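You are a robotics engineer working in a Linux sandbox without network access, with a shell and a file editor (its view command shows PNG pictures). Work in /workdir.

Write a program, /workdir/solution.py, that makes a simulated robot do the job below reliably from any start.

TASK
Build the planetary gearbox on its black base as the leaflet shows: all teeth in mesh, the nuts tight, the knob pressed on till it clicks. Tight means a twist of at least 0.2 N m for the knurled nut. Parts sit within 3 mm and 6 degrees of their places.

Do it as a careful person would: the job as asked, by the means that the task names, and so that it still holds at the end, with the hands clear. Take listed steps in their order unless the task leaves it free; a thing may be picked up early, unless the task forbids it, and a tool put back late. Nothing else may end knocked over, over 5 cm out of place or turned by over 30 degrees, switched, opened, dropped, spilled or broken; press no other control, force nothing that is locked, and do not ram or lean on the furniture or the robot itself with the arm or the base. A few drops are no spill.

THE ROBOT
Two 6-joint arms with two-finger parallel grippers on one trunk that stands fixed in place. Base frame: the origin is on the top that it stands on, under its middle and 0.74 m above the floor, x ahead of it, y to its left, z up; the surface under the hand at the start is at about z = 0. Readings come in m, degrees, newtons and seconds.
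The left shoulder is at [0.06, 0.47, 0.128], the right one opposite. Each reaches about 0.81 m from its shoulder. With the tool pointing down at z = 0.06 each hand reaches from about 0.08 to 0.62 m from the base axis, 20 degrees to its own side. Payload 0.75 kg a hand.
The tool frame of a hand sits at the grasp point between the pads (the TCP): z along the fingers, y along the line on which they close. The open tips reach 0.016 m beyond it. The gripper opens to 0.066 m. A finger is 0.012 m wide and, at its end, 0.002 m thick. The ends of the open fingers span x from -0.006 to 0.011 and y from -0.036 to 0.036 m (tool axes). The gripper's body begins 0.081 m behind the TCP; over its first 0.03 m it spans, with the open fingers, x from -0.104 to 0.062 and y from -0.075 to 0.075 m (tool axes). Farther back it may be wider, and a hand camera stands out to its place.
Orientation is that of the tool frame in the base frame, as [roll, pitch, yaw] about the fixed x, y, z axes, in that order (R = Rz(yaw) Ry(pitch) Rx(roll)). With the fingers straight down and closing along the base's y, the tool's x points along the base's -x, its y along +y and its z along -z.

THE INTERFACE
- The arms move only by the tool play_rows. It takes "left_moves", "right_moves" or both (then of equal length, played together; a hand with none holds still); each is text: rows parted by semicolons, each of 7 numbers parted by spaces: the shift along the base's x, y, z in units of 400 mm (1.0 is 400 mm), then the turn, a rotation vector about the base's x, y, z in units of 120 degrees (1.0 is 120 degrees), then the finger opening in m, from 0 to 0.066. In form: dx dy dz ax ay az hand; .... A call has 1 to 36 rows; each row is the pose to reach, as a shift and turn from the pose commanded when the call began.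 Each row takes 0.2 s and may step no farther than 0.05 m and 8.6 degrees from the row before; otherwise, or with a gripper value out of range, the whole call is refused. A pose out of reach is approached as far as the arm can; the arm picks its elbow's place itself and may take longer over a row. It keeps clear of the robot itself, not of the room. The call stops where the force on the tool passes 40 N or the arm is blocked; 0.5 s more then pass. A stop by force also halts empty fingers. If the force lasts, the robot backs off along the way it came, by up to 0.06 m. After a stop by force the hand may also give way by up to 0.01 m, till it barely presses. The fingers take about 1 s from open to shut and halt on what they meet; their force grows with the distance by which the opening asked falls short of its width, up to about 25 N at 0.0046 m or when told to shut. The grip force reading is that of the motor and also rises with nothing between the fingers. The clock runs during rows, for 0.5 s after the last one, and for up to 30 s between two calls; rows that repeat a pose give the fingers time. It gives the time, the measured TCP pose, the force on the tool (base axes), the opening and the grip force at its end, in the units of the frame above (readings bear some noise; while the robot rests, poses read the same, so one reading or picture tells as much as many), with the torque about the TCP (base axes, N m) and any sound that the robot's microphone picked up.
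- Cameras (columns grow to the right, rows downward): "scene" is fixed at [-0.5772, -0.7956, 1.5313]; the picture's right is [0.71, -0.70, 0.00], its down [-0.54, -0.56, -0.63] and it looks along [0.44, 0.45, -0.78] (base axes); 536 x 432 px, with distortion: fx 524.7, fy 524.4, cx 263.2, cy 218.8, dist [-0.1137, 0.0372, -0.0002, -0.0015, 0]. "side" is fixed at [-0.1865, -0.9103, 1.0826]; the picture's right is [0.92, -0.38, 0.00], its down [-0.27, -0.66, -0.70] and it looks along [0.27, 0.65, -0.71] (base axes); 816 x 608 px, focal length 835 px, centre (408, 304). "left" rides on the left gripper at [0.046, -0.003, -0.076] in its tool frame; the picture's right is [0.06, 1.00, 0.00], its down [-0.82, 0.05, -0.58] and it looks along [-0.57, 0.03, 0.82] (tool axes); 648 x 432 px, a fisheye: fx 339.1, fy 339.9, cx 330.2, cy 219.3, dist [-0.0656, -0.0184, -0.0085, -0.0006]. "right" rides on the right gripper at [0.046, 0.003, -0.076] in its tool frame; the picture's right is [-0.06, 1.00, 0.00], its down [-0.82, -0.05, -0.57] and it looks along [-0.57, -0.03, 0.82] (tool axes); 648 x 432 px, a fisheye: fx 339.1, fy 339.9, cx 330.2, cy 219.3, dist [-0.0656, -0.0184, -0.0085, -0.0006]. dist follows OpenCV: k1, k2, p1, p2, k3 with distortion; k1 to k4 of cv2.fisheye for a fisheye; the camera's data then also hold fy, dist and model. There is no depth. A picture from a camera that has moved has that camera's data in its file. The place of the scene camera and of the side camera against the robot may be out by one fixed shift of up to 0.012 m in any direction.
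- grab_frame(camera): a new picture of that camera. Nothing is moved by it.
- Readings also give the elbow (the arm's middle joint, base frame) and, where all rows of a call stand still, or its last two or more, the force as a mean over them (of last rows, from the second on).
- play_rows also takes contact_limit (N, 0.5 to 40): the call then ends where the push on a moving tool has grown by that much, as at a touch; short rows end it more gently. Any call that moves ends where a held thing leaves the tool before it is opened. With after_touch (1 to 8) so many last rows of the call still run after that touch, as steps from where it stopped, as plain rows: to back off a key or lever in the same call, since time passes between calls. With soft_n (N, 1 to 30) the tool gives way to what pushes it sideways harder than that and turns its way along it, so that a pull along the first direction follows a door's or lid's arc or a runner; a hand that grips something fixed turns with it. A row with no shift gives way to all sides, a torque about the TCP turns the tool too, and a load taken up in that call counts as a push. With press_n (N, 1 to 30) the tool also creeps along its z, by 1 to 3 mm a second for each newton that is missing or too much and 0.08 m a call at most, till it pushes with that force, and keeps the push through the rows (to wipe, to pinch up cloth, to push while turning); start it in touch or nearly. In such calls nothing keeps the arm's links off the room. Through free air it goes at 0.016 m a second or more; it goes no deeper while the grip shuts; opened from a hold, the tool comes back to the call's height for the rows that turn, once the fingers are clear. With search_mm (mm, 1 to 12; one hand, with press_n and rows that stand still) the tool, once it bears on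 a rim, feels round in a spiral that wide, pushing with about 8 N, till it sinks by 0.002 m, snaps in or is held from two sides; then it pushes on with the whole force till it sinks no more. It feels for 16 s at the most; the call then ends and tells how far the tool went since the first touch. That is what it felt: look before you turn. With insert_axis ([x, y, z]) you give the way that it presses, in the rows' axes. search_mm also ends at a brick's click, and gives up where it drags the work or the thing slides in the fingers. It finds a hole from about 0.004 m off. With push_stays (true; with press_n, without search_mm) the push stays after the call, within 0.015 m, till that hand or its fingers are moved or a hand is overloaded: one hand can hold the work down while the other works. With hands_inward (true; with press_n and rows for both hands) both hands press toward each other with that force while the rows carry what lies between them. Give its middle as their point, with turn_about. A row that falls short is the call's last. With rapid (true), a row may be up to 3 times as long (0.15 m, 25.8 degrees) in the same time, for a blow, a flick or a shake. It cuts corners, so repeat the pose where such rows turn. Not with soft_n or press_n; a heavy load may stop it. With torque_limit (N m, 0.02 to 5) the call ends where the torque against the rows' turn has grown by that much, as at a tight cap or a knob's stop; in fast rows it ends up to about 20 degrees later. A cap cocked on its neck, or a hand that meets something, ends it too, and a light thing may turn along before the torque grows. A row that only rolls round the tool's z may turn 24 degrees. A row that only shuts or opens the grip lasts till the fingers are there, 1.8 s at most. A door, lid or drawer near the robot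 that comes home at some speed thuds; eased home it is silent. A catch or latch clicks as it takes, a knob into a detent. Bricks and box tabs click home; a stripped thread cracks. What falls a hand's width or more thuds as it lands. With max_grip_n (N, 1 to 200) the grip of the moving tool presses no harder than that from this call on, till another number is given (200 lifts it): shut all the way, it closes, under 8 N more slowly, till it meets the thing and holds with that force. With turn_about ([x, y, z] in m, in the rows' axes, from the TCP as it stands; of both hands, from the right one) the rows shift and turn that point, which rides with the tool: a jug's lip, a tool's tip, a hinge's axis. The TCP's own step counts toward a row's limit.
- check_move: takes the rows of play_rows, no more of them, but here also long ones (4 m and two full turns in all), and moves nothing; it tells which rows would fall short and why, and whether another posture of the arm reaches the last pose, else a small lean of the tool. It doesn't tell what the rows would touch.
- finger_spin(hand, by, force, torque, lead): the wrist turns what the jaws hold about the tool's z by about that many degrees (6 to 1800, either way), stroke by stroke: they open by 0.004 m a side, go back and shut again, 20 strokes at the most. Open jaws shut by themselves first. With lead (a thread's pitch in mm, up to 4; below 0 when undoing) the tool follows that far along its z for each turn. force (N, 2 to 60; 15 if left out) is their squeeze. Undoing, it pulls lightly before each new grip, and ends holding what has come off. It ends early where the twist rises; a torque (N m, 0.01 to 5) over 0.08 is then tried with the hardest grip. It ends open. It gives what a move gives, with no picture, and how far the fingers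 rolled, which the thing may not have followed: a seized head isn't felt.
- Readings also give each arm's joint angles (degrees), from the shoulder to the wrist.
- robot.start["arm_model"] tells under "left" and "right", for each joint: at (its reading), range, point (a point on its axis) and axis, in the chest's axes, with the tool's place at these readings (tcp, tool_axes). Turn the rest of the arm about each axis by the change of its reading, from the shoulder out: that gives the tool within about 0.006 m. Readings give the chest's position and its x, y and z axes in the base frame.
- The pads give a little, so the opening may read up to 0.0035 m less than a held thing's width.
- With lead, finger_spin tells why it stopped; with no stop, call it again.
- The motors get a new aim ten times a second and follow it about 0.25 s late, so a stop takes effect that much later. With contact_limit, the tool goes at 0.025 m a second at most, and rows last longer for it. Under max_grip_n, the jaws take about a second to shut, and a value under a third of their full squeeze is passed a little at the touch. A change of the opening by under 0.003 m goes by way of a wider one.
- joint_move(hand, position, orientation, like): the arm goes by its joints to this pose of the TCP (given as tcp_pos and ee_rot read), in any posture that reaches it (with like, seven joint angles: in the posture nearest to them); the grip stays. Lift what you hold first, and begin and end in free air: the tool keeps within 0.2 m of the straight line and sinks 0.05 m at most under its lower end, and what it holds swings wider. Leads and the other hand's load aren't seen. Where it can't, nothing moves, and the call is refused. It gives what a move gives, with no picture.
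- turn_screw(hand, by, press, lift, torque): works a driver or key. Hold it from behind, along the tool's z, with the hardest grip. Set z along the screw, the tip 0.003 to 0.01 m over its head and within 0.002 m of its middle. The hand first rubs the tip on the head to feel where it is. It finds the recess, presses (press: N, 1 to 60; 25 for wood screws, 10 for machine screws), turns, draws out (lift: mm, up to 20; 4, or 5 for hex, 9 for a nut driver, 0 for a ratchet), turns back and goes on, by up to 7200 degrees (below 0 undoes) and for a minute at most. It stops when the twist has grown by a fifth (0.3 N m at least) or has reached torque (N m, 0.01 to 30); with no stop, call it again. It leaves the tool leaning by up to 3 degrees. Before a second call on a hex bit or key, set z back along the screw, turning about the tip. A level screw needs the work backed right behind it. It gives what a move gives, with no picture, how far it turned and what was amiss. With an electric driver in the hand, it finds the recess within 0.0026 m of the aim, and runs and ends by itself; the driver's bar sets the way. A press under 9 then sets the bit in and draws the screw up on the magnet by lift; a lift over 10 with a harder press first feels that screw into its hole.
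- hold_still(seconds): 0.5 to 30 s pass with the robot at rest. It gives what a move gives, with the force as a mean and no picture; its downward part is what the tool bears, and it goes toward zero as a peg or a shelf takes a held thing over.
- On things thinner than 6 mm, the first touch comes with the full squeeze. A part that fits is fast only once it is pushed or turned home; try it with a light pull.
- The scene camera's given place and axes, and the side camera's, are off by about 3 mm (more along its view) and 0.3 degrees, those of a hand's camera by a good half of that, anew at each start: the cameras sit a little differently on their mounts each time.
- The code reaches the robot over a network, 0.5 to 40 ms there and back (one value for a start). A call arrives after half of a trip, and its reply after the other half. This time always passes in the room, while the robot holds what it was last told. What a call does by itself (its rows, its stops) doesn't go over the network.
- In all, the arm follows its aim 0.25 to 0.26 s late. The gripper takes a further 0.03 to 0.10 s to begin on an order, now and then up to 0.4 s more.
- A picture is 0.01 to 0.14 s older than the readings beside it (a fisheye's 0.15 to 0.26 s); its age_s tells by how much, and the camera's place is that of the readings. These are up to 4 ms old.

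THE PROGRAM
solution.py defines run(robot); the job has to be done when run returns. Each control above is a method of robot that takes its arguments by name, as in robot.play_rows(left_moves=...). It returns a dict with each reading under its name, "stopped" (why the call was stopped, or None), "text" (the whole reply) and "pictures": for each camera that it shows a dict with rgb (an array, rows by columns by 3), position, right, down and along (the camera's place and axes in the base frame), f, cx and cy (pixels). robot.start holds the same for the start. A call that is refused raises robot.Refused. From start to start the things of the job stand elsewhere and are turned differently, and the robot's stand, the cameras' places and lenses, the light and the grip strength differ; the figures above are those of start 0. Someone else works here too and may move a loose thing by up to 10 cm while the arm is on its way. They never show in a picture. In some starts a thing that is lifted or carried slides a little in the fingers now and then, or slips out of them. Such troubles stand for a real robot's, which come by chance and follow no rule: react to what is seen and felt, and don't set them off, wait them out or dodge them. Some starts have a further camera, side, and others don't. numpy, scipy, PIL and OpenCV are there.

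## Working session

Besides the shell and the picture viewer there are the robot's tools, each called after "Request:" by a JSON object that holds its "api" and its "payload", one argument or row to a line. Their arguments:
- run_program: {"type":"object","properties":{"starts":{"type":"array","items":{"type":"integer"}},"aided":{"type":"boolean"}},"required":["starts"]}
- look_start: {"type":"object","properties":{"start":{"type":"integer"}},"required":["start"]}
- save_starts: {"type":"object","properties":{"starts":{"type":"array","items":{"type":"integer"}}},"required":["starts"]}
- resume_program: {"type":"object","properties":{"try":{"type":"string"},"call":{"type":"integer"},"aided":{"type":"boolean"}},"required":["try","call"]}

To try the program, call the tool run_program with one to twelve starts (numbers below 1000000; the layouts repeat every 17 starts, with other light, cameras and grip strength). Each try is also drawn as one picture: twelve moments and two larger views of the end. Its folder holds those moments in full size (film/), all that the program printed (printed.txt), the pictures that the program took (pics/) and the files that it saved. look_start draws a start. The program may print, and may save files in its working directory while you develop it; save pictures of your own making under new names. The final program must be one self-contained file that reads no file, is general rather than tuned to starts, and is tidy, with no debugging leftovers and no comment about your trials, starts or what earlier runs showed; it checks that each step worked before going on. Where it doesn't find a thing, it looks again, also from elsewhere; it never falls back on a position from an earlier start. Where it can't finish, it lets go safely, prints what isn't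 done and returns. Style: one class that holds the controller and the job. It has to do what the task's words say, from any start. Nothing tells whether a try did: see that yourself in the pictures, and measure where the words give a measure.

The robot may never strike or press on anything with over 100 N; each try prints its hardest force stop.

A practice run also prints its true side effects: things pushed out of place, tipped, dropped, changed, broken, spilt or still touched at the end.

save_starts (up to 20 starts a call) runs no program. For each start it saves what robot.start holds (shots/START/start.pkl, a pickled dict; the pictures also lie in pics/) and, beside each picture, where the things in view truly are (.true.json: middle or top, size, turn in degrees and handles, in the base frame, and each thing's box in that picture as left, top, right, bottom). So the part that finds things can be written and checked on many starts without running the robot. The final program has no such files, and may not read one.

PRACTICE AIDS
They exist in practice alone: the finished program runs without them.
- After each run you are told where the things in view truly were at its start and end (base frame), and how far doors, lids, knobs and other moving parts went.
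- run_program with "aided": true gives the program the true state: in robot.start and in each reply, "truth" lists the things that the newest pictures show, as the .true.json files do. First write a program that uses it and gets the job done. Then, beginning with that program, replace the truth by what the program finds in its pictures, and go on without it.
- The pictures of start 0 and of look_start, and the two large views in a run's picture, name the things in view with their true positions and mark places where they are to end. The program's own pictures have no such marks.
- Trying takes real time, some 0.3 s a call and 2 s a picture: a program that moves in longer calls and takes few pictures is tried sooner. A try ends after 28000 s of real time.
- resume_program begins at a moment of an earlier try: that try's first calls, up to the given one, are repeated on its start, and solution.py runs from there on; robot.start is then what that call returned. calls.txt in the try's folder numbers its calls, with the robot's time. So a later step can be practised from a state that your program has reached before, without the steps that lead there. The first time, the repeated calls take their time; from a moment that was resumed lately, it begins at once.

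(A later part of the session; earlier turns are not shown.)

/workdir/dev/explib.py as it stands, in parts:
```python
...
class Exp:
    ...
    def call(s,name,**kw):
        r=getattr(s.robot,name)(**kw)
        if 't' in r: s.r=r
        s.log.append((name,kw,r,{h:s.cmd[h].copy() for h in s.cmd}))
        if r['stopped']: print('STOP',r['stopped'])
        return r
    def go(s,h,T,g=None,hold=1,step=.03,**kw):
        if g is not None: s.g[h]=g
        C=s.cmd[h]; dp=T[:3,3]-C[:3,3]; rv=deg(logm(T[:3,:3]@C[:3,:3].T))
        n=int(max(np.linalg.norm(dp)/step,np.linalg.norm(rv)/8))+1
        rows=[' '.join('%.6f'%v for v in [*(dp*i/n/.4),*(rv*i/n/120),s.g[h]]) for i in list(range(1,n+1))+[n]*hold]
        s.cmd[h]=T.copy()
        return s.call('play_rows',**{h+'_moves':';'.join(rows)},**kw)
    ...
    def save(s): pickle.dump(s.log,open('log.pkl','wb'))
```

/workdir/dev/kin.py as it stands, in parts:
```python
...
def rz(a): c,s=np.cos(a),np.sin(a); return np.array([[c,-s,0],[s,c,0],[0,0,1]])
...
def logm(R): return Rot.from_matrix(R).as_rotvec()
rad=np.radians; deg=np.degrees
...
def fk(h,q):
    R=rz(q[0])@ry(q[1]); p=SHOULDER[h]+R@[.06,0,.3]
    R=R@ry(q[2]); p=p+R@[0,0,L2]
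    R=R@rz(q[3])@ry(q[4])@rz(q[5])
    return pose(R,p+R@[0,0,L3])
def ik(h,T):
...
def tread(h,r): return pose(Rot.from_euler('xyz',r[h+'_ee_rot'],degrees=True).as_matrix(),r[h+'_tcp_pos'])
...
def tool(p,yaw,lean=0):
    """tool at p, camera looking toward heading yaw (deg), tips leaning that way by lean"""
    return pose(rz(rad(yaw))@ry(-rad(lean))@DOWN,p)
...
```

```bash
cd /workdir && cat dev/lens.py dev/vis.py
```

```text
class Lens:
    def __init__(s,p):
        s.f=np.array([p['f'],p.get('fy',p['f'])]); s.c=np.array([p['cx'],p['cy']]); s.k=np.array(p['dist'])[:4]
    def bend(s,t):
        t2=t*t; k=s.k
        return t*(1+t2*(k[0]+t2*(k[1]+t2*(k[2]+t2*k[3]))))
    def project(s,P):
        r=np.hypot(P[...,0],P[...,1])+1e-12; t=np.arctan2(r,P[...,2])
        d=s.bend(np.minimum(t,1.2))+np.maximum(t-1.2,0)
        return P[...,:2]*(d/r)[...,None]*s.f+s.c
    def ray(s,uv):
        m=(np.asarray(uv,float)-s.c)/s.f; d=np.linalg.norm(m,axis=-1)+1e-12
        ts=np.linspace(0,1.3,600); t=np.interp(d,s.bend(ts),ts)
        return np.concatenate([m*(np.sin(t)/d)[...,None],np.cos(t)[...,None]],-1)
def campose(p):
    u,_,v=np.linalg.svd(np.array([p['right'],p['down'],p['along']]).T)
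    return pose(u@v,p['position'])
MM=1e-3
def apply(T,P): return P@T[:3,:3].T+T[:3,3]
def unit(a): return np.stack([np.cos(a),np.sin(a)],-1)
def circle(r,n=40,at=(0,0)): return unit(np.arange(n)*2*np.pi/n)*r/np.cos(np.pi/n)+at
def arc(r,a,b,n,at=(0,0)): return unit(np.linspace(a,b,n))*r+at
def line(a,b,n): return np.linspace(a,b,n+1)[1:-1]
def around(piece,n): return np.vstack([np.asarray(piece)@rz(2*np.pi*k/n)[:2,:2].T for k in range(n)])
def three(r): return unit(np.arange(3)*2*np.pi/3)*r
class Shape:
    """prisms: (z0,z1,outline,[holes],weights(top,foot,side))"""
    def __init__(s,prisms,cell=.25):
        P,T,N,N2,K,W,I=[],[],[],[],[],[],[]
        s.radius=max(np.linalg.norm(p[2],axis=1).max() for p in prisms)*MM
        s.height=max(p[1] for p in prisms)*MM
        s.cell=cell*MM; s.half=int(s.radius/s.cell)+3
        s.low=np.full((2*s.half+1,)*2,9,'f4'); s.high=-s.low
        for index,(z0,z1,outline,holes,(top,foot,side)) in enumerate(prisms):
            m=np.zeros(s.low.shape,'u1')
            for k,loop in enumerate([outline]+list(holes)):
                cv2.fillPoly(m,[np.round((loop/cell+s.half)*16).astype('i4')],int(k==0),shift=4)
                a=loop[::-1] if k else loop; b=np.roll(a,-1,0); t=b-a; length=np.linalg.norm(t,axis=1); t=np.c_[t/length[:,None],0*length]
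                n=t[:,[1,0,2]]*[1,-1,0]; one=np.ones(len(a))
                rows=[((a+b)/2,z1,t,n,1,top*length),((a+b)/2,z0,t,n,-1,foot*length)]
                count=max(1,int((z1-z0)/3+.77))
                rows+=[(a,z0+(z1-z0)*(i+.5)/count,0*t+[0,0,1],np.roll(n,1,0),0,one*side*(z1-z0)/count) for i in range(count)]
                for xy,z,tt,n2,kind,w in rows:
                    if w.any():
                        P.append(np.c_[xy,one*z]*MM); T.append(tt); N.append(n); N2.append(n2); K.append(one*kind); W.append(w*MM); I.append(one*index)
            s.low[m>0]=np.minimum(s.low[m>0],z0*MM); s.high[m>0]=np.maximum(s.high[m>0],z1*MM)
        s.P,s.T,s.N,s.N2,s.K,s.W,s.I=map(np.concatenate,(P,T,N,N2,K,W,I))
    def hides(s,P,eye):
        d=eye-P; d=d/np.linalg.norm(d,axis=1)[:,None]
        a=(d[:,:2]**2).sum(1)+1e-12; b=(d[:,:2]*P[:,:2]).sum(1); disc=b*b-a*((P[:,:2]**2).sum(1)-s.radius**2)
        root=np.sqrt(np.maximum(disc,0)); dz=np.where(abs(d[:,2])<1e-9,1e-9,d[:,2]); u,v=-P[:,2]/dz,(s.height-P[:,2])/dz
        t0=np.maximum(np.maximum((-b-root)/a,np.minimum(u,v)),0); t1=np.minimum((-b+root)/a,np.maximum(u,v))
        k=np.nonzero(t1>t0+1e-5)[0]; out=np.zeros(len(P),bool)
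        if len(k):
            t=t0[k,None]+(t1-t0)[k,None]*np.linspace(.03,.995,36)**1.5
            Q=P[k,None].astype('f4')+(t[...,None]*d[k,None]).astype('f4')
            ij=(Q[...,:2]/s.cell+(s.half+.5)).astype('i4'); at=ij[...,1]*len(s.low)+ij[...,0]
            out[k]=((Q[...,2]>s.low.ravel()[at])&(Q[...,2]<s.high.ravel()[at])).any(1)
        return out
    def visible(s,eye):
        d=eye-s.P; f1=(d*s.N).sum(1)>0; f2=(d*s.N2).sum(1)>0
        convex=s.N2[:,0]*s.N[:,1]-s.N2[:,1]*s.N[:,0]>0
        k=np.nonzero(np.where(s.K==0,(f1!=f2)&convex,f1|(d[:,2]*s.K>0)))[0]
        return k[~s.hides(s.lifted(k),eye)]
    def lifted(s,k): return s.P[k]+.25*MM*(s.N[k]+s.N2[k])+[0,0,.15*MM]

def gear(root,w0,mid,w1,tip,w2,n): return around([(root,-w0),(mid,-w1),(tip,-w2),(tip,w2),(mid,w1),(root,w0)],n)
def spider(reach,r,notch,n=8):
    c=unit(np.pi/3)*notch; v=c-[reach,0]; a=np.arctan2(v[1],v[0])-np.arccos(r/np.linalg.norm(v)); e=arc(r,-a,a,11,(reach,0))
    return around(np.vstack([[c*[1,-1]],line(c*[1,-1],e[0],n),e,line(e[-1],c,n)]),3)
ALL=(1,1,1)
def m_base(half=74.7,t=3.9,screw=66.05,sr=4.8,sz=6.7,R=74.8,z0=12.5,z1=28.1,hole=16.05,pcd=65,sr1=3.7,sz1=86,sr2=3.7,sz2=98,phase=0):
    sq=around(np.linspace([half,-half],[half,half],31)[:-1],4)
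    return Shape([(0,t,sq,[],(.6,1,0)),(z0,z1,circle(R,120),[circle(hole)],(1,.3,1)),(t,z0,circle(40),[],(0,0,0))]+[(t,sz,circle(sr,16,c),[],(1,0,0)) for c in around([(screw,screw)],4)]+[p for c in three(pcd)@rz(rad(phase))[:2,:2].T for p in((z1,sz1,circle(sr1,20,c),[],(0,.3,1)),(sz1,sz2,circle(sr2,20,c),[],(1,0,1)))],.4)
def m_planet(root=11.7,w0=1.8,w1=1.6,tip=17,w2=.4,z0=1,z1=15,bore=5.,hub=11.85):
    return Shape([(z0,z1,gear(root,w0,14.5,w1,tip,w2,12),[circle(9)][:0],ALL),(15.5,16,circle(hub),[circle(bore,24)],(1,0,0))])
def m_sun(root=11.7,w0=1.8,w1=1.6,tip=17,w2=.4,z0=1,z1=15,hub=11.85,h=16,r1=6,z2=40,r2=4.5,z3=51):
    return Shape([(z0,z1,gear(root,w0,14.5,w1,tip,w2,12),[],ALL),(z1,h,circle(hub),[],(.5,0,0)),(h,z2,circle(r1,24),[],ALL),(z2,z3,circle(r2,24),[],(1,.5,1))])
def m_ring(R=56,pcd=65,lug=9,hole=4.6,root=48,w0=1.2,tip=42.8,w1=3.2,z0=1,z1=22,phase=0,rim=48):
    a=np.arcsin(lug/R); e=arc(lug,-np.pi/2,np.pi/2,11,(pcd,0)); o=arc(R,a,2*np.pi/3-a,34)
    out=around(np.vstack([line(o[0]*[1,-1],e[0],2),e,line(e[-1],o[0],2),o]),3)
    g=around([(tip,-w1),((tip+root)/2,-(w0+w1)/2-.1),(root,-w0),(root,w0),((tip+root)/2,(w0+w1)/2+.1),(tip,w1)],36)@rz(rad(phase))[:2,:2].T
    S=Shape([(0,24,out,[circle(rim,72)]+[circle(hole,20,c) for c in three(pcd)],ALL),(z0,z1,circle(50,24),[g],(.4,.7,.3))])
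    return S
def m_carrier(pcd=30,r=7.5,notch=14,z0=18,z1=23,pin=4,top=38,under=0,phase=0,tip=17):
    low=(0,z0,circle(under),[],(0,1,1)) if under else (1,z0,gear(11.7,1.8,14.5,1.6,tip,.4,12)@rz(rad(phase))[:2,:2].T,[],(0,1,1))
    return Shape([(z0,z1,spider(pcd,r,notch),[],ALL),low]+[(z1,top,circle(pin,20,c),[],(1,.5,1)) for c in three(pcd)])
def m_cover(pcd=65,r=10.7,notch=12.4,t=5,hole=4.6,hub=15,bore=6.6,top=18,z0=0):
    return Shape([(z0,t,spider(pcd,r,notch,16),[circle(hole,20,c) for c in three(pcd)]+[circle(bore,24)],ALL),(t,top,circle(hub),[circle(bore,24)],(1,.3,1))])
def m_bush(R=20,r=15.5,bore=10.5,z=14,z0=0):
    return Shape([(z,16,circle(R,56),[circle(bore)],(1,.5,1)),(z0,z,circle(r),[],(0,1,1))])
def m_nut(R=13,r=8,bore=4,z=5,top=15.5):
    return Shape([(z,top,circle(R,48),[],ALL),(0,z,circle(r),[],(0,1,1)),(15.9,16,circle(bore,24),[],(1,0,0))])
def m_knob(R=21,r=11,z=14,top=26):
    return Shape([(z,top,circle(R,60),[],ALL),(0,z,circle(r),[],(0,1,1))])

MOUNT={'left':pose(expm([-.4901,-.461,1.4599]),[.0464,-.0028,-.076]),'right':pose(expm([-.469,-.4971,1.5744]),[.0464,.0028,-.076])}
FINGER=np.array([[4.7,0,16.5],[4.7,1.7,16.5],[15,24.3,-35],[26.6,25,-46.7],[27,60,-47],[0,60,-80],[-28,7,-62],[-5.2,0,16.5]])*MM
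class View:
    def __init__(s,p,mount,opening):
        s.lens=Lens(p); s.rgb=p['rgb']; s.img=cv2.GaussianBlur(p['rgb'].astype('f4'),(0,0),.7); s.read=campose(p)
        H,Wd=s.rgb.shape[:2]; m=np.zeros((H,Wd),'u1'); cv2.circle(m,tuple(s.lens.c.astype(int)),322,1,-1)
        for sg in(1,-1):
            F=(FINGER+[0,opening/2,0])*[1,sg,1]; F=np.linspace(F,np.roll(F,-1,0),10,axis=1).reshape(-1,3)
            cv2.fillPoly(m,[np.round(s.lens.project(apply(inv(mount),F))).astype('i4')],0)
        m[[0,-1]]=0; m[:,[0,-1]]=0
        s.clear=cv2.distanceTransform(m,cv2.DIST_L2,3); s._maps=None
    def room(s,uv):
        H,W=s.clear.shape
        return s.clear[np.clip(np.round(uv[:,1]),0,H-1).astype(int),np.clip(np.round(uv[:,0]),0,W-1).astype(int)]
    def edges(s,shape,T,others=(),margin=5):
        """T: shape in camera frame"""
        k=shape.visible(inv(T)[:3,3]); k=k[s.room(s.lens.project(apply(T,shape.P[k])))>margin]
        for o,U in others:
            V=inv(U); k=k[~o.hides(apply(V@T,shape.lifted(k)),V[:3,3])]
        return k
    def trace(s,shape,T,k):
        P=apply(T,shape.P[k]); uv=s.lens.project(P); t=(s.lens.project(P+1e-5*shape.T[k]@T[:3,:3].T)-uv)/1e-5
        l=np.linalg.norm(t,axis=1)+1e-9
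        return P,uv,t[:,::-1]*[1,-1]/l[:,None],np.minimum(l*shape.W[k],8)
    def match(s,uv,n,reach):
        o=np.arange(-reach-1.5,reach+1.6,.5); t=n[:,::-1]*[1,-1]
        prof=sum(cv2.remap(s.img,((uv+a*t)[:,None]+o[:,None]*n[:,None]).astype('f4'),None,cv2.INTER_CUBIC,borderMode=cv2.BORDER_REPLICATE) for a in(-1,0,1))/3
        g=np.linalg.norm(prof[:,2:]-prof[:,:-2],axis=2)*100/(prof[:,1:-1].mean(2)+40)
        a,b,c=g[:,:-2],g[:,1:-1],g[:,2:]; o=o[2:-2]
        strength=np.where((b>=a)&(b>c),b*b/(b*b+64),0)
        j=(strength*b**.25*np.exp(-.5*(o/(.6*reach))**2)).argmax(1); i=np.arange(len(j))
        a,b,c=a[i,j],b[i,j],c[i,j]
        return o[j]+np.clip(.25*(a-c)/np.minimum(a-2*b+c,-1e-6),-.5,.5),strength[i,j]
    def maps(s):
        if s._maps is None:
            sc=(100/8/(s.img.mean(2)+40))[...,None]; gx=cv2.Sobel(s.img,-1,1,0)*sc; gy=cv2.Sobel(s.img,-1,0,1)*sc
            xx,xy,yy=(gx*gx).sum(2),(gx*gy).sum(2),(gy*gy).sum(2); s._maps=[]
            for c,d in unit(np.arange(12)*np.pi/12):
                e=(c*c*xx+2*c*d*xy+d*d*yy).astype('f4'); m=e/(e+100)*(e/(xx+yy+1e-3))**4
                m[s.clear<4]=.15; s._maps.append(cv2.GaussianBlur(m,(0,0),.8))
            s._maps=np.pad(np.array(s._maps),((0,0),(80,80),(80,80)),constant_values=.15)
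        return s._maps
    def slide(s,uv,n,w,reach):
        maps=s.maps(); b=np.round(np.arctan2(n[:,1],n[:,0])*12/np.pi).astype(int)%12; size=2*reach+1
        total=np.zeros((size,size),'f4'); step=max(1,len(uv)//250)
        for (x,y),j,a in zip(np.round(uv[::step]).astype(int)+80-reach,b[::step],w[::step].astype('f4')): total+=a*maps[j,y:y+size,x:x+size]
        y,x=np.unravel_index(total.argmax(),total.shape)
        return total[y,x]/(w[::step].sum()+1e-9),np.array([x,y])-reach
    def slope(s,P,n):
        uv=s.lens.project(P)
        return np.stack([((s.lens.project(P+1e-6*e)-uv)*n).sum(1)/1e-6 for e in np.eye(3)],1)
def turn_between(a,b):
    c=np.cross(a,b); return expm(c/(np.linalg.norm(c)+1e-12)*np.arctan2(np.linalg.norm(c),a@b))
```

```bash
cd /workdir && cat dev/bundle.py dev/util.py dev/mont.py dev/explib.py dev/e5.py
```

```text
from util import *; from kin import *
exec(open('/workdir/dev/lens.py').read()); exec(open('/workdir/dev/vis.py').read())
import inspect
def view(g): h=hand(g); return View(pic(g),MOUNT[h],g['reading'][h+'_opening'])
def coarse(v,S,T,reach=40,yaws=(0,),scales=(1,),margin=9):
    best=(-1,T)
    for y in yaws:
      for sc in scales:
        U=T@pose(rz(rad(y))); U[:3,3]*=sc; k=v.edges(S,U,margin=margin)
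        if len(k)<10: continue
        P,uv,n,w=v.trace(S,U,k); s,d=v.slide(uv,n,w,reach); c=uv.mean(0)
        if s>best[0]: best=(s,pose(turn_between(v.lens.ray(c),v.lens.ray(c+d)))@U)
    return best
def bundle(fn,par,free,views,Ts,sched=(8,8,6,6,4,4,3,3,2,2,2),rs=5,margin=9,psig=3):
    par={**{k:p.default for k,p in inspect.signature(fn).parameters.items()},**par}; Ts=[T.copy() for T in Ts]; T0=[T.copy() for T in Ts]; nf=len(free); p0=dict(par)
    for reach in sched:
        S=fn(**par); D=[]
        for f in free:
            for e in (.01,-.01):
                P=fn(**{**par,f:par[f]+e}).P
                if len(P)==len(S.P): break
            D.append((P-S.P)/e)
        H=np.zeros((nf+6*len(views),)*2); b=np.zeros(len(H)); H[:nf,:nf]=np.eye(nf)/psig**2; b[:nf]=[(p0[f]-par[f])/psig**2 for f in free]; q=[]
        for i,(v,T) in enumerate(zip(views,Ts)):
            ix=np.r_[:nf,nf+6*i:nf+6*i+6]; pr=np.r_[[1/.03**2]*3,[1/rad(rs)**2]*2,1/rad(5)**2]; H[ix[nf:],ix[nf:]]+=pr; E=inv(T)@T0[i]; b[ix[nf:]]+=pr*np.r_[E[:3,3],logm(E[:3,:3])]
            k=v.edges(S,T,margin=margin)
            if len(k)<5: q.append(0); continue
            P,uv,n,w0=v.trace(S,T,k); d,st=v.match(uv,n,reach); c=max(.35,reach/5)
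            w=w0*st/(1+(d/c)**2)/8/.3**2; G=v.slope(P,n)@T[:3,:3]
            J=np.c_[np.array([(G*x[k]).sum(1) for x in D]).reshape(nf,len(k)).T,G,np.cross(S.P[k],G)]
            H[np.ix_(ix,ix)]+=J.T@(J*w[:,None]); b[ix]+=J.T@(w*d); q.append((w0*st*np.exp(-.5*(d/.6)**2)).sum()/w0.sum())
        x=np.linalg.solve(H,b)
        for j,f in enumerate(free): par[f]+=x[j]
        for i in range(len(views)): y=x[nf+6*i:nf+6*i+6]; Ts[i]=Ts[i]@pose(expm(y[3:]),y[:3])
    sd=np.sqrt(np.diag(np.linalg.inv(H)))
    if free: print(fn.__name__,' '.join(f'{f}={par[f]:.2f}({sd[j]:.2f})' for j,f in enumerate(free)),'q',np.round(q,2))
    return par,Ts,q
def overlay(v,S,T,size=None,zoom=1,flip=False):
    k=v.edges(S,T,margin=6); P,uv,n,w=v.trace(S,T,k)
    if size:
        c=(uv.max(0)+uv.min(0))/2; zoom=size/(np.ptp(uv,axis=0).max()+16); o=c-size/2/zoom; dim=(size,size)
    else: o=np.zeros(2); dim=(int(648*zoom),int(432*zoom))
    im=cv2.warpAffine(np.ascontiguousarray(v.rgb[:,:,::-1]),np.c_[np.eye(2)*zoom,-o*zoom],dim,flags=cv2.INTER_CUBIC)
    for p in (uv-o)*zoom: cv2.circle(im,tuple(np.round(p*16).astype(int)),16,(255,0,255),-1,cv2.LINE_AA,4)
    return im[::-1,::-1] if flip else im
import pickle,glob,cv2,numpy as np
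from mont import mont
np.set_printoptions(suppress=True,linewidth=200,precision=2)
def grabs(n):
    L=pickle.load(open(glob.glob(f'/workdir/runs/{n:03d}_*/log.pkl')[0],'rb'))
    return [r for n,kw,r,c in L if n=='grab_frame' and 'tag' in r]
def pic(g): return list(g['pictures'].values())[0]
def hand(g): return list(g['pictures'])[0]
def bgr(g): return np.ascontiguousarray(pic(g)['rgb'][:,:,::-1])
def grid(im,step=50,s=1,o=(0,0)):
    im=im.copy()
    for x in range(0,2000,step):
        cv2.line(im,(int((x-o[0]+.5)*s),0),(int((x-o[0]+.5)*s),3000),(0,255,255),1); cv2.putText(im,str(x),(int((x-o[0])*s)+2,10),0,.35,(0,0,255))
        cv2.line(im,(0,int((x-o[1]+.5)*s)),(3000,int((x-o[1]+.5)*s)),(0,255,255),1); cv2.putText(im,str(x),(2,int((x-o[1])*s)-2),0,.35,(0,0,255))
    return im
import sys,cv2,numpy as np
def mont(ims,cols,out='/tmp/m.png',labels=None):
    h=max(i.shape[0] for i in ims); w=max(i.shape[1] for i in ims)
    rows=(len(ims)+cols-1)//cols
    M=np.zeros((rows*h,cols*w,3),np.uint8)
    for k,i in enumerate(ims):
        if i.ndim==2: i=np.dstack([i]*3)
        i=np.ascontiguousarray(i)
        if labels: cv2.putText(i,str(labels[k]),(4,16),0,.5,(0,0,255),1)
        M[k//cols*h:k//cols*h+i.shape[0],k%cols*w:k%cols*w+i.shape[1]]=i
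    cv2.imwrite(out,M)
if __name__=='__main__':
    fs=sys.argv[2:]
    mont([cv2.imread(f) for f in fs],int(sys.argv[1]),labels=[f.split('/')[-1] for f in fs])
import pickle,time
class Exp:
    def __init__(s,robot):
        s.robot=robot; s.r=robot.start; s.log=[('start',{},robot.start,None)]
        s.cmd={h:tread(h,s.r) for h in SHOULDER}; s.g={h:.066 for h in SHOULDER}
    def call(s,name,**kw):
        r=getattr(s.robot,name)(**kw)
        if 't' in r: s.r=r
        s.log.append((name,kw,r,{h:s.cmd[h].copy() for h in s.cmd}))
        if r['stopped']: print('STOP',r['stopped'])
        return r
    def go(s,h,T,g=None,hold=1,step=.03,**kw):
        if g is not None: s.g[h]=g
        C=s.cmd[h]; dp=T[:3,3]-C[:3,3]; rv=deg(logm(T[:3,:3]@C[:3,:3].T))
        n=int(max(np.linalg.norm(dp)/step,np.linalg.norm(rv)/8))+1
        rows=[' '.join('%.6f'%v for v in [*(dp*i/n/.4),*(rv*i/n/120),s.g[h]]) for i in list(range(1,n+1))+[n]*hold]
        s.cmd[h]=T.copy()
        return s.call('play_rows',**{h+'_moves':';'.join(rows)},**kw)
    def grab(s,c,tag=None):
        r=s.call('grab_frame',camera=c); r['tag']=tag; r['reading']=s.r; return r['pictures'][c]
    def save(s): pickle.dump(s.log,open('log.pkl','wb'))
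def run(robot):
    e=Exp(robot); rng=np.random.default_rng(0); D=[]
    try:
        e.go('left',tool([.3,.35,.25],0))
        h='right'; B=np.array([.345,-.05,0])
        T0=tool(B+[0,-.02,.13],55); e.go(h,T0); q0=ik(h,T0); qc=q0.copy()
        w=rad([.2,1.1,.3,.28,.35,.38])
        for mode in 'abcdefg':
            for k in range(40):
                qn=q0+rad(rng.normal(0,.6,6)) if k%4==0 else qc+rad(rng.normal(0,.25,6))
                ramp=lambda n:[qc+(qn-qc)*i/n for i in range(1,n+1)]
                kw={}
                if mode=='a': Q=ramp(1)
                if mode=='b': Q=ramp(4)
                if mode=='c': Q=ramp(12)
                if mode=='d': Q=[qn+w*2.5*(1-i/8)*(-1)**i for i in range(9)]
                if mode=='e': Q=[qn+(qc-qn)*.45**i for i in range(1,10)]+[qn]
                if mode=='f': Q=ramp(2); kw=dict(contact_limit=40)
                if mode=='g': Q=[qn+w*2*(1-i/16)*(-1)**i for i in range(17)]
                C=e.cmd[h]; rows=[]
                for q in Q:
                    T=fk(h,q); rows.append(' '.join('%.7f'%v for v in [*((T[:3,3]-C[:3,3])/.4),*(deg(logm(T[:3,:3]@C[:3,:3].T))/120),.066]))
                e.cmd[h]=fk(h,qn); r=e.call('play_rows',right_moves=';'.join(rows),**kw); qc=qn
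                r['mode']=mode
                if mode=='b': e.grab(h)
    finally: e.save()
```

View /workdir/start0/pics/000_side.png

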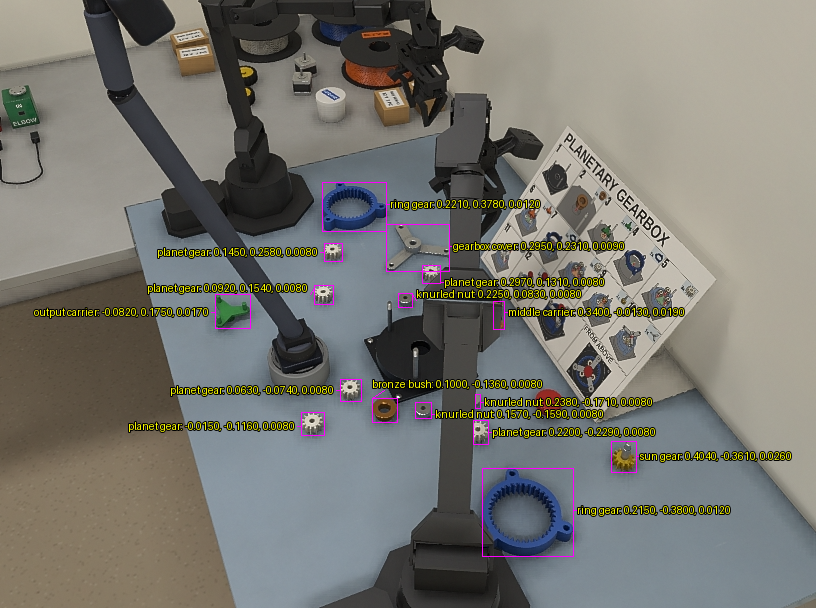

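```bash
cd /workdir && python dev/mont.py 2 start0/pics/000_right.png start0/pics/000_left.png start0/pics/000_scene.png; ls shots/0 shots/0/pics; cat shots/0/pics/*side*.true.json | head -c 2500
```

```text
shots/0:
pics
start.pkl

shots/0/pics:
000_left.json
000_left.png
000_left.true.json
000_right.json
000_right.png
000_right.true.json
000_scene.json
000_scene.png
000_scene.true.json
000_side.json
000_side.png
000_side.true.json
{"time_s": 0.0, "things": [{"name": "bronze bush", "centre": [0.1, -0.136, 0.008], "size": [0.04, 0.04, 0.016], "yaw": -148.0, "tilt": 0, "foot_top_z": [0.0, 0.016], "box": [372, 398, 397, 422]}, {"name": "output carrier", "centre": [-0.082, 0.175, 0.017], "size": [0.061, 0.068, 0.034], "yaw": 107.0, "tilt": 0, "foot_top_z": [0.0, 0.035], "box": [215, 294, 250, 328]}, {"name": "middle carrier", "centre": [0.34, -0.013, 0.019], "size": [0.061, 0.068, 0.038], "yaw": 155.0, "tilt": 0, "foot_top_z": [0.0, 0.038], "box": [493, 301, 504, 329]}, {"name": "planet gear", "centre": [0.092, 0.154, 0.008], "size": [0.034, 0.034, 0.016], "yaw": 130.0, "tilt": 0, "foot_top_z": [0.0, 0.016], "box": [314, 285, 333, 304]}, {"name": "planet gear", "centre": [0.145, 0.258, 0.008], "size": [0.034, 0.034, 0.016], "yaw": -30.0, "tilt": 0, "foot_top_z": [0.0, 0.016], "box": [324, 243, 342, 261]}, {"name": "planet gear", "centre": [0.297, 0.131, 0.008], "size": [0.034, 0.034, 0.016], "yaw": 176.0, "tilt": 0, "foot_top_z": [0.0, 0.016], "box": [422, 265, 440, 283]}, {"name": "planet gear", "centre": [0.063, -0.074, 0.008], "size": [0.034, 0.034, 0.016], "yaw": -2.0, "tilt": 0, "foot_top_z": [0.0, 0.016], "box": [340, 379, 361, 401]}, {"name": "planet gear", "centre": [-0.015, -0.116, 0.008], "size": [0.034, 0.034, 0.016], "yaw": -28.0, "tilt": 0, "foot_top_z": [0.0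, 0.016], "box": [301, 412, 324, 435]}, {"name": "planet gear", "centre": [0.22, -0.229, 0.008], "size": [0.034, 0.034, 0.016], "yaw": 107.0, "tilt": 0, "foot_top_z": [0.0, 0.016], "box": [473, 420, 488, 444]}, {"name": "ring gear", "centre": [0.221, 0.378, 0.012], "size": [0.131, 0.13, 0.024], "yaw": -1.0, "tilt": 0, "foot_top_z": [0.0, 0.024], "box": [322, 182, 386, 231]}, {"name": "ring gear", "centre": [0.215, -0.38, 0.012], "size": [0.131, 0.13, 0.024], "yaw": -15.0, "tilt": 0, "foot_top_z": [0.0, 0.024], "box": [482, 468, 573, 556]}, {"name": "sun gear", "centre": [0.404, -0.361, 0.026], "size": [0.034, 0.034, 0.051], "yaw": 142.0, "tilt": 0, "foot_top_z": [0.0, 0.051], "box": [611, 441, 636, 472]}, {"name": "gearbox cover", "centre": [0.295, 0.231, 0.009], "size": [0.134, 0.119, 0.018], "yaw": -1.0, "tilt": 0, "foot_top_z": [0.0, 0.018], "box": [386, 224, 449, 271]}, {"name": "knurled nut", "centre": [0.238, -0.171, 0.008], "size": [0.026, 0.026, 0.016], "yaw": 25.0, "tilt": 0, "foot_top_z": [0.0, 0.016], "box": [475, 394, 480, 408]}, {"name": "knurled nut", "centre": [0.225, 0.083, 0.008], "size": [0.026, 0.026, 
```

View /tmp/m.png

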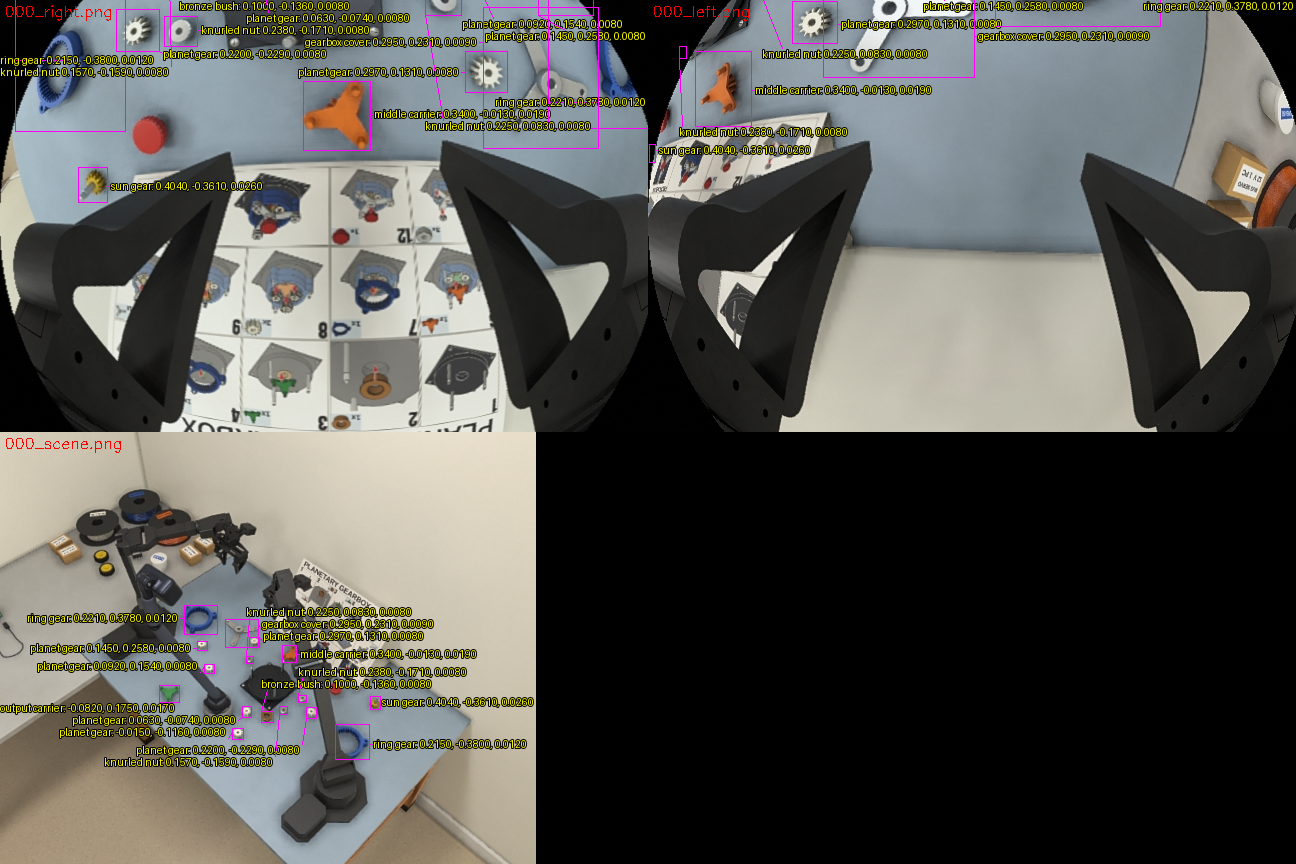

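```bash
cd /workdir && cat > dev/e5.py <<'EOF'
def run(robot):
    e=Exp(robot); rng=np.random.default_rng(0); D=[]
    try:
        e.go('left',tool([.3,.35,.25],0))
        h='right'; B=np.array([.25,-.05,0])
        T0=tool(B+[0,-.02,.16],65); e.go(h,T0); q0=ik(h,T0); qc=q0.copy()
        w=rad([.2,1.1,.3,.25,.25,.25])
        for mode in 'cdefg':
            t0=time.time(); s0=e.r['t']
            for k in range(32):
                qn=q0+rad(rng.normal(0,.6,6)) if k%4==0 else qc+rad(rng.normal(0,.25,6))
                ramp=lambda n:[qc+(qn-qc)*i/n for i in range(1,n+1)]
                kw={}
                if mode=='c': Q=ramp(6)
                if mode=='d': Q=[qn+w*1.6*(1-i/8)*(-1)**i for i in range(9)]
                if mode=='e': Q=[qn+(qc-qn)*.5**i for i in range(1,6)]+[qn]
                if mode=='f': Q=ramp(2); kw=dict(contact_limit=40)
                if mode=='g': Q=[qn+w*1.6*(1-i/20)*(-1)**i for i in range(17)]+[qn]
                C=e.cmd[h]; rows=[]
                for q in Q:
                    T=fk(h,q); rows.append(' '.join('%.7f'%v for v in [*((T[:3,3]-C[:3,3])/.4),*(deg(logm(T[:3,:3]@C[:3,:3].T))/120),.066]))
                try: e.cmd[h]=fk(h,qn); r=e.call('play_rows',right_moves=';'.join(rows),**kw); qc=qn
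                except robot.Refused: e.cmd[h]=C; continue
                r['mode']=mode
            print(mode,time.time()-t0,e.r['t']-s0)
    finally: e.save()
EOF
cat dev/kin.py dev/explib.py dev/e5.py > solution.py
```

```text
(no output)
```

Request:
{"api": "run_program", "payload": {
  "starts": [12,29,46,63]
}}

```text
start 12: the program ran to its end; ended at 354 s after 162 calls; force stops 0; side effects: none; picture: runs/008_start12/film.png
truly, at the start (base frame, m): bronze bush middle [0.282, 0.074, 0.008], turned 171.0 degrees; output carrier middle [0.123, 0.158, 0.017], turned -76.0 degrees; middle carrier middle [0.458, -0.144, 0.019], turned -52.0 degrees; planet gear middle [0.177, 0.324, 0.008], turned -89.0 degrees; planet gear middle [0.187, 0.011, 0.008], turned 154.0 degrees; planet gear middle [0.497, -0.016, 0.008], turned 178.0 degrees; planet gear middle [0.145, -0.343, 0.008], turned 178.0 degrees; planet gear middle [0.125, -0.075, 0.008], turned -15.0 degrees; planet gear middle [0.21, -0.414, 0.008], turned -36.0 degrees; ring gear middle [0.375, 0.39, 0.012], turned -141.0 degrees; ring gear middle [0.399, -0.324, 0.012], turned -152.0 degrees; sun gear middle [0.069, -0.186, 0.026], turned 21.0 degrees; gearbox cover middle [0.436, 0.169, 0.009], turned -16.0 degrees; knurled nut middle [0.37, 0.045, 0.008], turned -94.0 degrees; knurled nut middle [0.267, -0.185, 0.008], turned -87.0 degrees; knurled nut middle [0.655, -0.289, 0.008], turned 126.0 degrees
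truly, at the end (base frame, m): bronze bush middle [0.282, 0.074, 0.008], turned 171.0 degrees; output carrier middle [0.123, 0.158, 0.017], turned -76.0 degrees; middle carrier middle [0.458, -0.144, 0.019], turned -52.0 degrees; planet gear middle [0.177, 0.324, 0.008], turned -89.0 degrees; planet gear middle [0.187, 0.011, 0.008], turned 154.0 degrees; planet gear middle [0.497, -0.016, 0.008], turned 178.0 degrees; planet gear middle [0.145, -0.343, 0.008], turned 178.0 degrees; planet gear middle [0.125, -0.075, 0.008], turned -15.0 degrees; planet gear middle [0.21, -0.414, 0.008], turned -36.0 degrees; ring gear middle [0.375, 0.39, 0.012], turned -141.0 degrees; ring gear middle [0.399, -0.324, 0.012], turned -152.0 degrees; sun gear middle [0.069, -0.186, 0.026], turned 21.0 degrees; gearbox cover middle [0.436, 0.169, 0.009], turned -16.0 degrees; knurled nut middle [0.37, 0.045, 0.008], turned -94.0 degrees; knurled nut middle [0.267, -0.185, 0.008], turned -87.0 degrees; knurled nut middle [0.655, -0.289, 0.008], turned 126.0 degrees
c 40.21257925033569 55.5
d 46.63848376274109 74.69999999999999
e 23.24201011657715 55.400000000000006
f 16.182841539382935 30.900000000000006
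g 65.24771213531494 132.60000000000002

start 29: the program ran to its end; ended at 357 s after 162 calls; force stops 0; side effects: none; picture: runs/008_start29/film.png
truly, at the start (base frame, m): bronze bush middle [0.282, 0.074, 0.008], turned 171.0 degrees; output carrier middle [0.123, 0.158, 0.017], turned -76.0 degrees; middle carrier middle [0.458, -0.144, 0.019], turned -52.0 degrees; planet gear middle [0.177, 0.324, 0.008], turned -89.0 degrees; planet gear middle [0.187, 0.011, 0.008], turned 154.0 degrees; planet gear middle [0.497, -0.016, 0.008], turned 178.0 degrees; planet gear middle [0.145, -0.343, 0.008], turned 178.0 degrees; planet gear middle [0.125, -0.075, 0.008], turned -15.0 degrees; planet gear middle [0.21, -0.414, 0.008], turned -36.0 degrees; ring gear middle [0.375, 0.39, 0.012], turned -141.0 degrees; ring gear middle [0.399, -0.324, 0.012], turned -152.0 degrees; sun gear middle [0.069, -0.186, 0.026], turned 21.0 degrees; gearbox cover middle [0.436, 0.169, 0.009], turned -16.0 degrees; knurled nut middle [0.37, 0.045, 0.008], turned -94.0 degrees; knurled nut middle [0.267, -0.185, 0.008], turned -87.0 degrees; knurled nut middle [0.655, -0.289, 0.008], turned 126.0 degrees
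truly, at the end (base frame, m): bronze bush middle [0.282, 0.074, 0.008], turned 171.0 degrees; output carrier middle [0.123, 0.158, 0.017], turned -76.0 degrees; middle carrier middle [0.458, -0.144, 0.019], turned -52.0 degrees; planet gear middle [0.177, 0.324, 0.008], turned -89.0 degrees; planet gear middle [0.187, 0.011, 0.008], turned 154.0 degrees; planet gear middle [0.497, -0.016, 0.008], turned 178.0 degrees; planet gear middle [0.145, -0.343, 0.008], turned 178.0 degrees; planet gear middle [0.125, -0.075, 0.008], turned -15.0 degrees; planet gear middle [0.21, -0.414, 0.008], turned -36.0 degrees; ring gear middle [0.375, 0.39, 0.012], turned -141.0 degrees; ring gear middle [0.399, -0.324, 0.012], turned -152.0 degrees; sun gear middle [0.069, -0.186, 0.026], turned 21.0 degrees; gearbox cover middle [0.436, 0.169, 0.009], turned -16.0 degrees; knurled nut middle [0.37, 0.045, 0.008], turned -94.0 degrees; knurled nut middle [0.267, -0.185, 0.008], turned -87.0 degrees; knurled nut middle [0.655, -0.289, 0.008], turned 126.0 degrees
c 40.2112135887146 56.199999999999996
d 47.38927984237671 75.1
e 23.13620138168335 56.0
f 16.767664432525635 31.900000000000006
g 72.56690287590027 133.49999999999997

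start 46: the program ran to its end; ended at 352 s after 162 calls; force stops 0; side effects: none; picture: runs/008_start46/film.png
truly, at the start (base frame, m): bronze bush middle [0.282, 0.074, 0.008], turned 171.0 degrees; output carrier middle [0.123, 0.158, 0.017], turned -76.0 degrees; middle carrier middle [0.458, -0.144, 0.019], turned -52.0 degrees; planet gear middle [0.177, 0.324, 0.008], turned -89.0 degrees; planet gear middle [0.187, 0.011, 0.008], turned 154.0 degrees; planet gear middle [0.497, -0.016, 0.008], turned 178.0 degrees; planet gear middle [0.145, -0.343, 0.008], turned 178.0 degrees; planet gear middle [0.125, -0.075, 0.008], turned -15.0 degrees; planet gear middle [0.21, -0.414, 0.008], turned -36.0 degrees; ring gear middle [0.375, 0.391, 0.012], turned -141.0 degrees; ring gear middle [0.399, -0.324, 0.012], turned -152.0 degrees; sun gear middle [0.069, -0.186, 0.026], turned 21.0 degrees; gearbox cover middle [0.436, 0.17, 0.009], turned -16.0 degrees; knurled nut middle [0.37, 0.045, 0.008], turned -94.0 degrees; knurled nut middle [0.267, -0.185, 0.008], turned -87.0 degrees; knurled nut middle [0.655, -0.289, 0.008], turned 126.0 degrees
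truly, at the end (base frame, m): bronze bush middle [0.282, 0.074, 0.008], turned 171.0 degrees; output carrier middle [0.123, 0.158, 0.017], turned -76.0 degrees; middle carrier middle [0.458, -0.144, 0.019], turned -52.0 degrees; planet gear middle [0.177, 0.324, 0.008], turned -89.0 degrees; planet gear middle [0.187, 0.011, 0.008], turned 154.0 degrees; planet gear middle [0.497, -0.016, 0.008], turned 178.0 degrees; planet gear middle [0.145, -0.343, 0.008], turned 178.0 degrees; planet gear middle [0.125, -0.075, 0.008], turned -15.0 degrees; planet gear middle [0.21, -0.414, 0.008], turned -36.0 degrees; ring gear middle [0.375, 0.391, 0.012], turned -141.0 degrees; ring gear middle [0.399, -0.324, 0.012], turned -152.0 degrees; sun gear middle [0.069, -0.186, 0.026], turned 21.0 degrees; gearbox cover middle [0.436, 0.17, 0.009], turned -16.0 degrees; knurled nut middle [0.37, 0.045, 0.008], turned -94.0 degrees; knurled nut middle [0.267, -0.185, 0.008], turned -87.0 degrees; knurled nut middle [0.655, -0.289, 0.008], turned 126.0 degrees
c 39.387473583221436 55.2
d 46.81158924102783 74.3
e 23.44689655303955 54.900000000000006
f 15.404190063476562 31.0
g 69.90372061729431 131.99999999999997

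start 63: the program ran to its end; ended at 355 s after 162 calls; force stops 0; side effects: none; picture: runs/008_start63/film.png
truly, at the start (base frame, m): bronze bush middle [0.282, 0.074, 0.008], turned 171.0 degrees; output carrier middle [0.123, 0.158, 0.017], turned -76.0 degrees; middle carrier middle [0.458, -0.144, 0.019], turned -52.0 degrees; planet gear middle [0.177, 0.324, 0.008], turned -89.0 degrees; planet gear middle [0.187, 0.011, 0.008], turned 154.0 degrees; planet gear middle [0.497, -0.016, 0.008], turned 178.0 degrees; planet gear middle [0.145, -0.343, 0.008], turned 178.0 degrees; planet gear middle [0.125, -0.075, 0.008], turned -15.0 degrees; planet gear middle [0.21, -0.414, 0.008], turned -36.0 degrees; ring gear middle [0.375, 0.39, 0.012], turned -141.0 degrees; ring gear middle [0.399, -0.324, 0.012], turned -152.0 degrees; sun gear middle [0.069, -0.186, 0.026], turned 21.0 degrees; gearbox cover middle [0.436, 0.169, 0.009], turned -16.0 degrees; knurled nut middle [0.37, 0.045, 0.008], turned -94.0 degrees; knurled nut middle [0.267, -0.185, 0.008], turned -87.0 degrees; knurled nut middle [0.655, -0.289, 0.008], turned 126.0 degrees
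truly, at the end (base frame, m): bronze bush middle [0.282, 0.074, 0.008], turned 171.0 degrees; output carrier middle [0.123, 0.158, 0.017], turned -76.0 degrees; middle carrier middle [0.458, -0.144, 0.019], turned -52.0 degrees; planet gear middle [0.177, 0.324, 0.008], turned -89.0 degrees; planet gear middle [0.187, 0.011, 0.008], turned 154.0 degrees; planet gear middle [0.497, -0.016, 0.008], turned 178.0 degrees; planet gear middle [0.145, -0.343, 0.008], turned 178.0 degrees; planet gear middle [0.125, -0.075, 0.008], turned -15.0 degrees; planet gear middle [0.21, -0.414, 0.008], turned -36.0 degrees; ring gear middle [0.375, 0.39, 0.012], turned -141.0 degrees; ring gear middle [0.399, -0.324, 0.012], turned -152.0 degrees; sun gear middle [0.069, -0.186, 0.026], turned 21.0 degrees; gearbox cover middle [0.436, 0.169, 0.009], turned -16.0 degrees; knurled nut middle [0.37, 0.045, 0.008], turned -94.0 degrees; knurled nut middle [0.267, -0.185, 0.008], turned -87.0 degrees; knurled nut middle [0.655, -0.289, 0.008], turned 126.0 degrees
c 38.873406171798706 55.699999999999996
d 46.66884779930115 75.0
e 23.16167950630188 55.79999999999998
f 15.535253286361694 31.200000000000017
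g 66.92499017715454 132.49999999999997
```

```bash
cd /workdir/dev && cat > /tmp/a.py <<'EOF'
import sys; sys.path.insert(0,'/workdir/dev')
from util import *; from kin import *
h='right'
for f in sorted(glob.glob('/workdir/runs/008_*/log.pkl')):
    L=pickle.load(open(f,'rb')); print(f)
    for m in 'cdefg':
        R=[(r,c) for n,kw,r,c in L if r.get('mode')==m]
        C=np.array([ik(h,c[h]) for r,c in R]); Q=np.array([ik(h,tread(h,r)) for r,c in R])
        E=deg(Q-C); P=np.array([tread(h,r)[:3,3]-c[h][:3,3] for r,c in R])*1e3@rz(C[0,0])
        # deadband fit
        W=[];S=[]
        for j in range(6):
            best=min((np.std(deg(Q[1:,j])-np.clip(deg(Q[:-1,j]),deg(C[1:,j])+b-w,deg(C[1:,j])+b+w)),w,b) for w in np.arange(0,1.6,.04) for b in E[:,j].mean()+np.arange(-.6,.6,.04))
            W.append(best[1]); S.append(best[0])
        print(m,len(R),'mean',E.mean(0),'sd',E.std(0),'pos',P.std(0),'w',np.array(W),'res',np.array(S))
EOF
python /tmp/a.py
```

```text
/workdir/runs/008_start12/log.pkl
c 32 mean [-0.45  0.32 -0.1   1.15  0.78 -0.6 ] sd [0.15 0.52 0.24 0.17 0.18 0.19] pos [0.97 0.97 4.52] w [0.12 0.96 0.24 0.2  0.16 0.12] res [0.09 0.04 0.13 0.09 0.13 0.15]
d 32 mean [-0.46  0.19  0.11  1.15  0.66 -0.63] sd [0.09 0.26 0.25 0.1  0.16 0.14] pos [0.93 0.73 2.23] w [0.   0.32 0.08 0.08 0.04 0.04] res [0.09 0.12 0.21 0.08 0.15 0.13]
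e 32 mean [-0.45 -0.08  0.03  1.14  0.76 -0.59] sd [0.1  0.51 0.2  0.15 0.21 0.15] pos [0.97 0.83 4.29] w [0.08 0.96 0.24 0.12 0.16 0.08] res [0.06 0.03 0.1  0.11 0.16 0.12]
f 32 mean [-0.39  0.18 -0.12  1.19  0.76 -0.47] sd [0.13 0.77 0.3  0.16 0.22 0.16] pos [1.38 1.04 5.54] w [0.12 1.08 0.32 0.16 0.2  0.16] res [0.08 0.06 0.18 0.09 0.16 0.11]
g 32 mean [-0.4   0.13  0.06  1.15  0.71 -0.52] sd [0.11 0.23 0.24 0.08 0.14 0.14] pos [0.77 0.71 2.22] w [0.04 0.2  0.   0.   0.04 0.04] res [0.1  0.12 0.25 0.08 0.15 0.14]
/workdir/runs/008_start29/log.pkl
c 32 mean [-0.5   0.28  0.19  1.17  0.62 -0.65] sd [0.11 0.54 0.28 0.17 0.2  0.19] pos [1.08 0.96 4.77] w [0.12 0.96 0.32 0.16 0.16 0.12] res [0.07 0.04 0.1  0.1  0.16 0.15]
d 32 mean [-0.46  0.23  0.25  1.16  0.64 -0.61] sd [0.08 0.25 0.17 0.06 0.14 0.11] pos [0.65 0.62 2.  ] w [0.04 0.36 0.12 0.04 0.08 0.04] res [0.08 0.09 0.16 0.06 0.12 0.11]
e 32 mean [-0.45  0.    0.24  1.16  0.66 -0.58] sd [0.12 0.46 0.23 0.11 0.21 0.19] pos [1.16 0.92 4.19] w [0.12 0.84 0.24 0.12 0.2  0.16] res [0.06 0.04 0.12 0.08 0.13 0.14]
f 32 mean [-0.43  0.19  0.14  1.24  0.66 -0.54] sd [0.14 0.73 0.26 0.19 0.25 0.16] pos [1.3  0.96 5.86] w [0.16 1.04 0.28 0.24 0.24 0.12] res [0.07 0.06 0.15 0.08 0.16 0.12]
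g 32 mean [-0.45  0.21  0.22  1.18  0.74 -0.55] sd [0.06 0.22 0.17 0.07 0.18 0.15] pos [0.59 0.43 1.72] w [0.   0.24 0.04 0.04 0.08 0.08] res [0.06 0.11 0.17 0.06 0.17 0.13]
/workdir/runs/008_start46/log.pkl
c 32 mean [-0.4   0.22  0.2   0.99  0.45 -0.54] sd [0.13 0.51 0.21 0.14 0.16 0.16] pos [1.   0.92 4.47] w [0.12 0.92 0.24 0.12 0.12 0.12] res [0.08 0.04 0.09 0.09 0.11 0.13]
d 32 mean [-0.38  0.27  0.29  0.99  0.42 -0.47] sd [0.04 0.27 0.13 0.07 0.12 0.11] pos [0.75 0.35 2.03] w [0.   0.4  0.08 0.04 0.04 0.04] res [0.04 0.1  0.1  0.07 0.12 0.1 ]
e 32 mean [-0.35  0.01  0.24  0.95  0.43 -0.51] sd [0.13 0.5  0.21 0.11 0.19 0.16] pos [1.02 0.98 4.28] w [0.12 0.92 0.24 0.08 0.2  0.16] res [0.07 0.06 0.09 0.09 0.11 0.12]
f 32 mean [-0.31  0.26  0.17  1.    0.45 -0.41] sd [0.12 0.73 0.29 0.17 0.21 0.16] pos [1.19 0.97 6.16] w [0.12 1.   0.44 0.2  0.2  0.16] res [0.07 0.06 0.13 0.09 0.12 0.12]
g 32 mean [-0.32  0.26  0.21  0.91  0.54 -0.44] sd [0.03 0.21 0.13 0.06 0.11 0.1 ] pos [0.48 0.24 1.53] w [0.   0.28 0.04 0.   0.08 0.04] res [0.03 0.07 0.11 0.06 0.09 0.09]
/workdir/runs/008_start63/log.pkl
c 32 mean [-0.53  0.26  0.26  1.25  0.69 -0.59] sd [0.14 0.53 0.25 0.13 0.17 0.19] pos [1.04 1.05 4.67] w [0.12 0.96 0.28 0.12 0.24 0.2 ] res [0.09 0.03 0.1  0.08 0.12 0.13]
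d 32 mean [-0.47  0.1   0.38  1.16  0.66 -0.58] sd [0.07 0.26 0.18 0.06 0.17 0.14] pos [0.68 0.45 1.75] w [0.   0.36 0.04 0.   0.12 0.  ] res [0.06 0.11 0.18 0.07 0.14 0.14]
e 32 mean [-0.47 -0.07  0.36  1.15  0.67 -0.56] sd [0.11 0.48 0.24 0.18 0.21 0.16] pos [1.03 0.82 4.38] w [0.08 0.88 0.28 0.2  0.2  0.12] res [0.07 0.05 0.12 0.08 0.17 0.12]
f 32 mean [-0.45  0.14  0.28  1.2   0.6  -0.56] sd [0.13 0.74 0.27 0.16 0.19 0.16] pos [1.33 1.18 5.64] w [0.16 1.04 0.28 0.2  0.12 0.12] res [0.06 0.04 0.12 0.09 0.13 0.12]
g 32 mean [-0.44  0.11  0.33  1.14  0.64 -0.54] sd [0.06 0.19 0.15 0.06 0.13 0.12] pos [0.61 0.5  1.29] w [0.   0.2  0.08 0.04 0.12 0.04] res [0.06 0.09 0.14 0.06 0.12 0.12]
```

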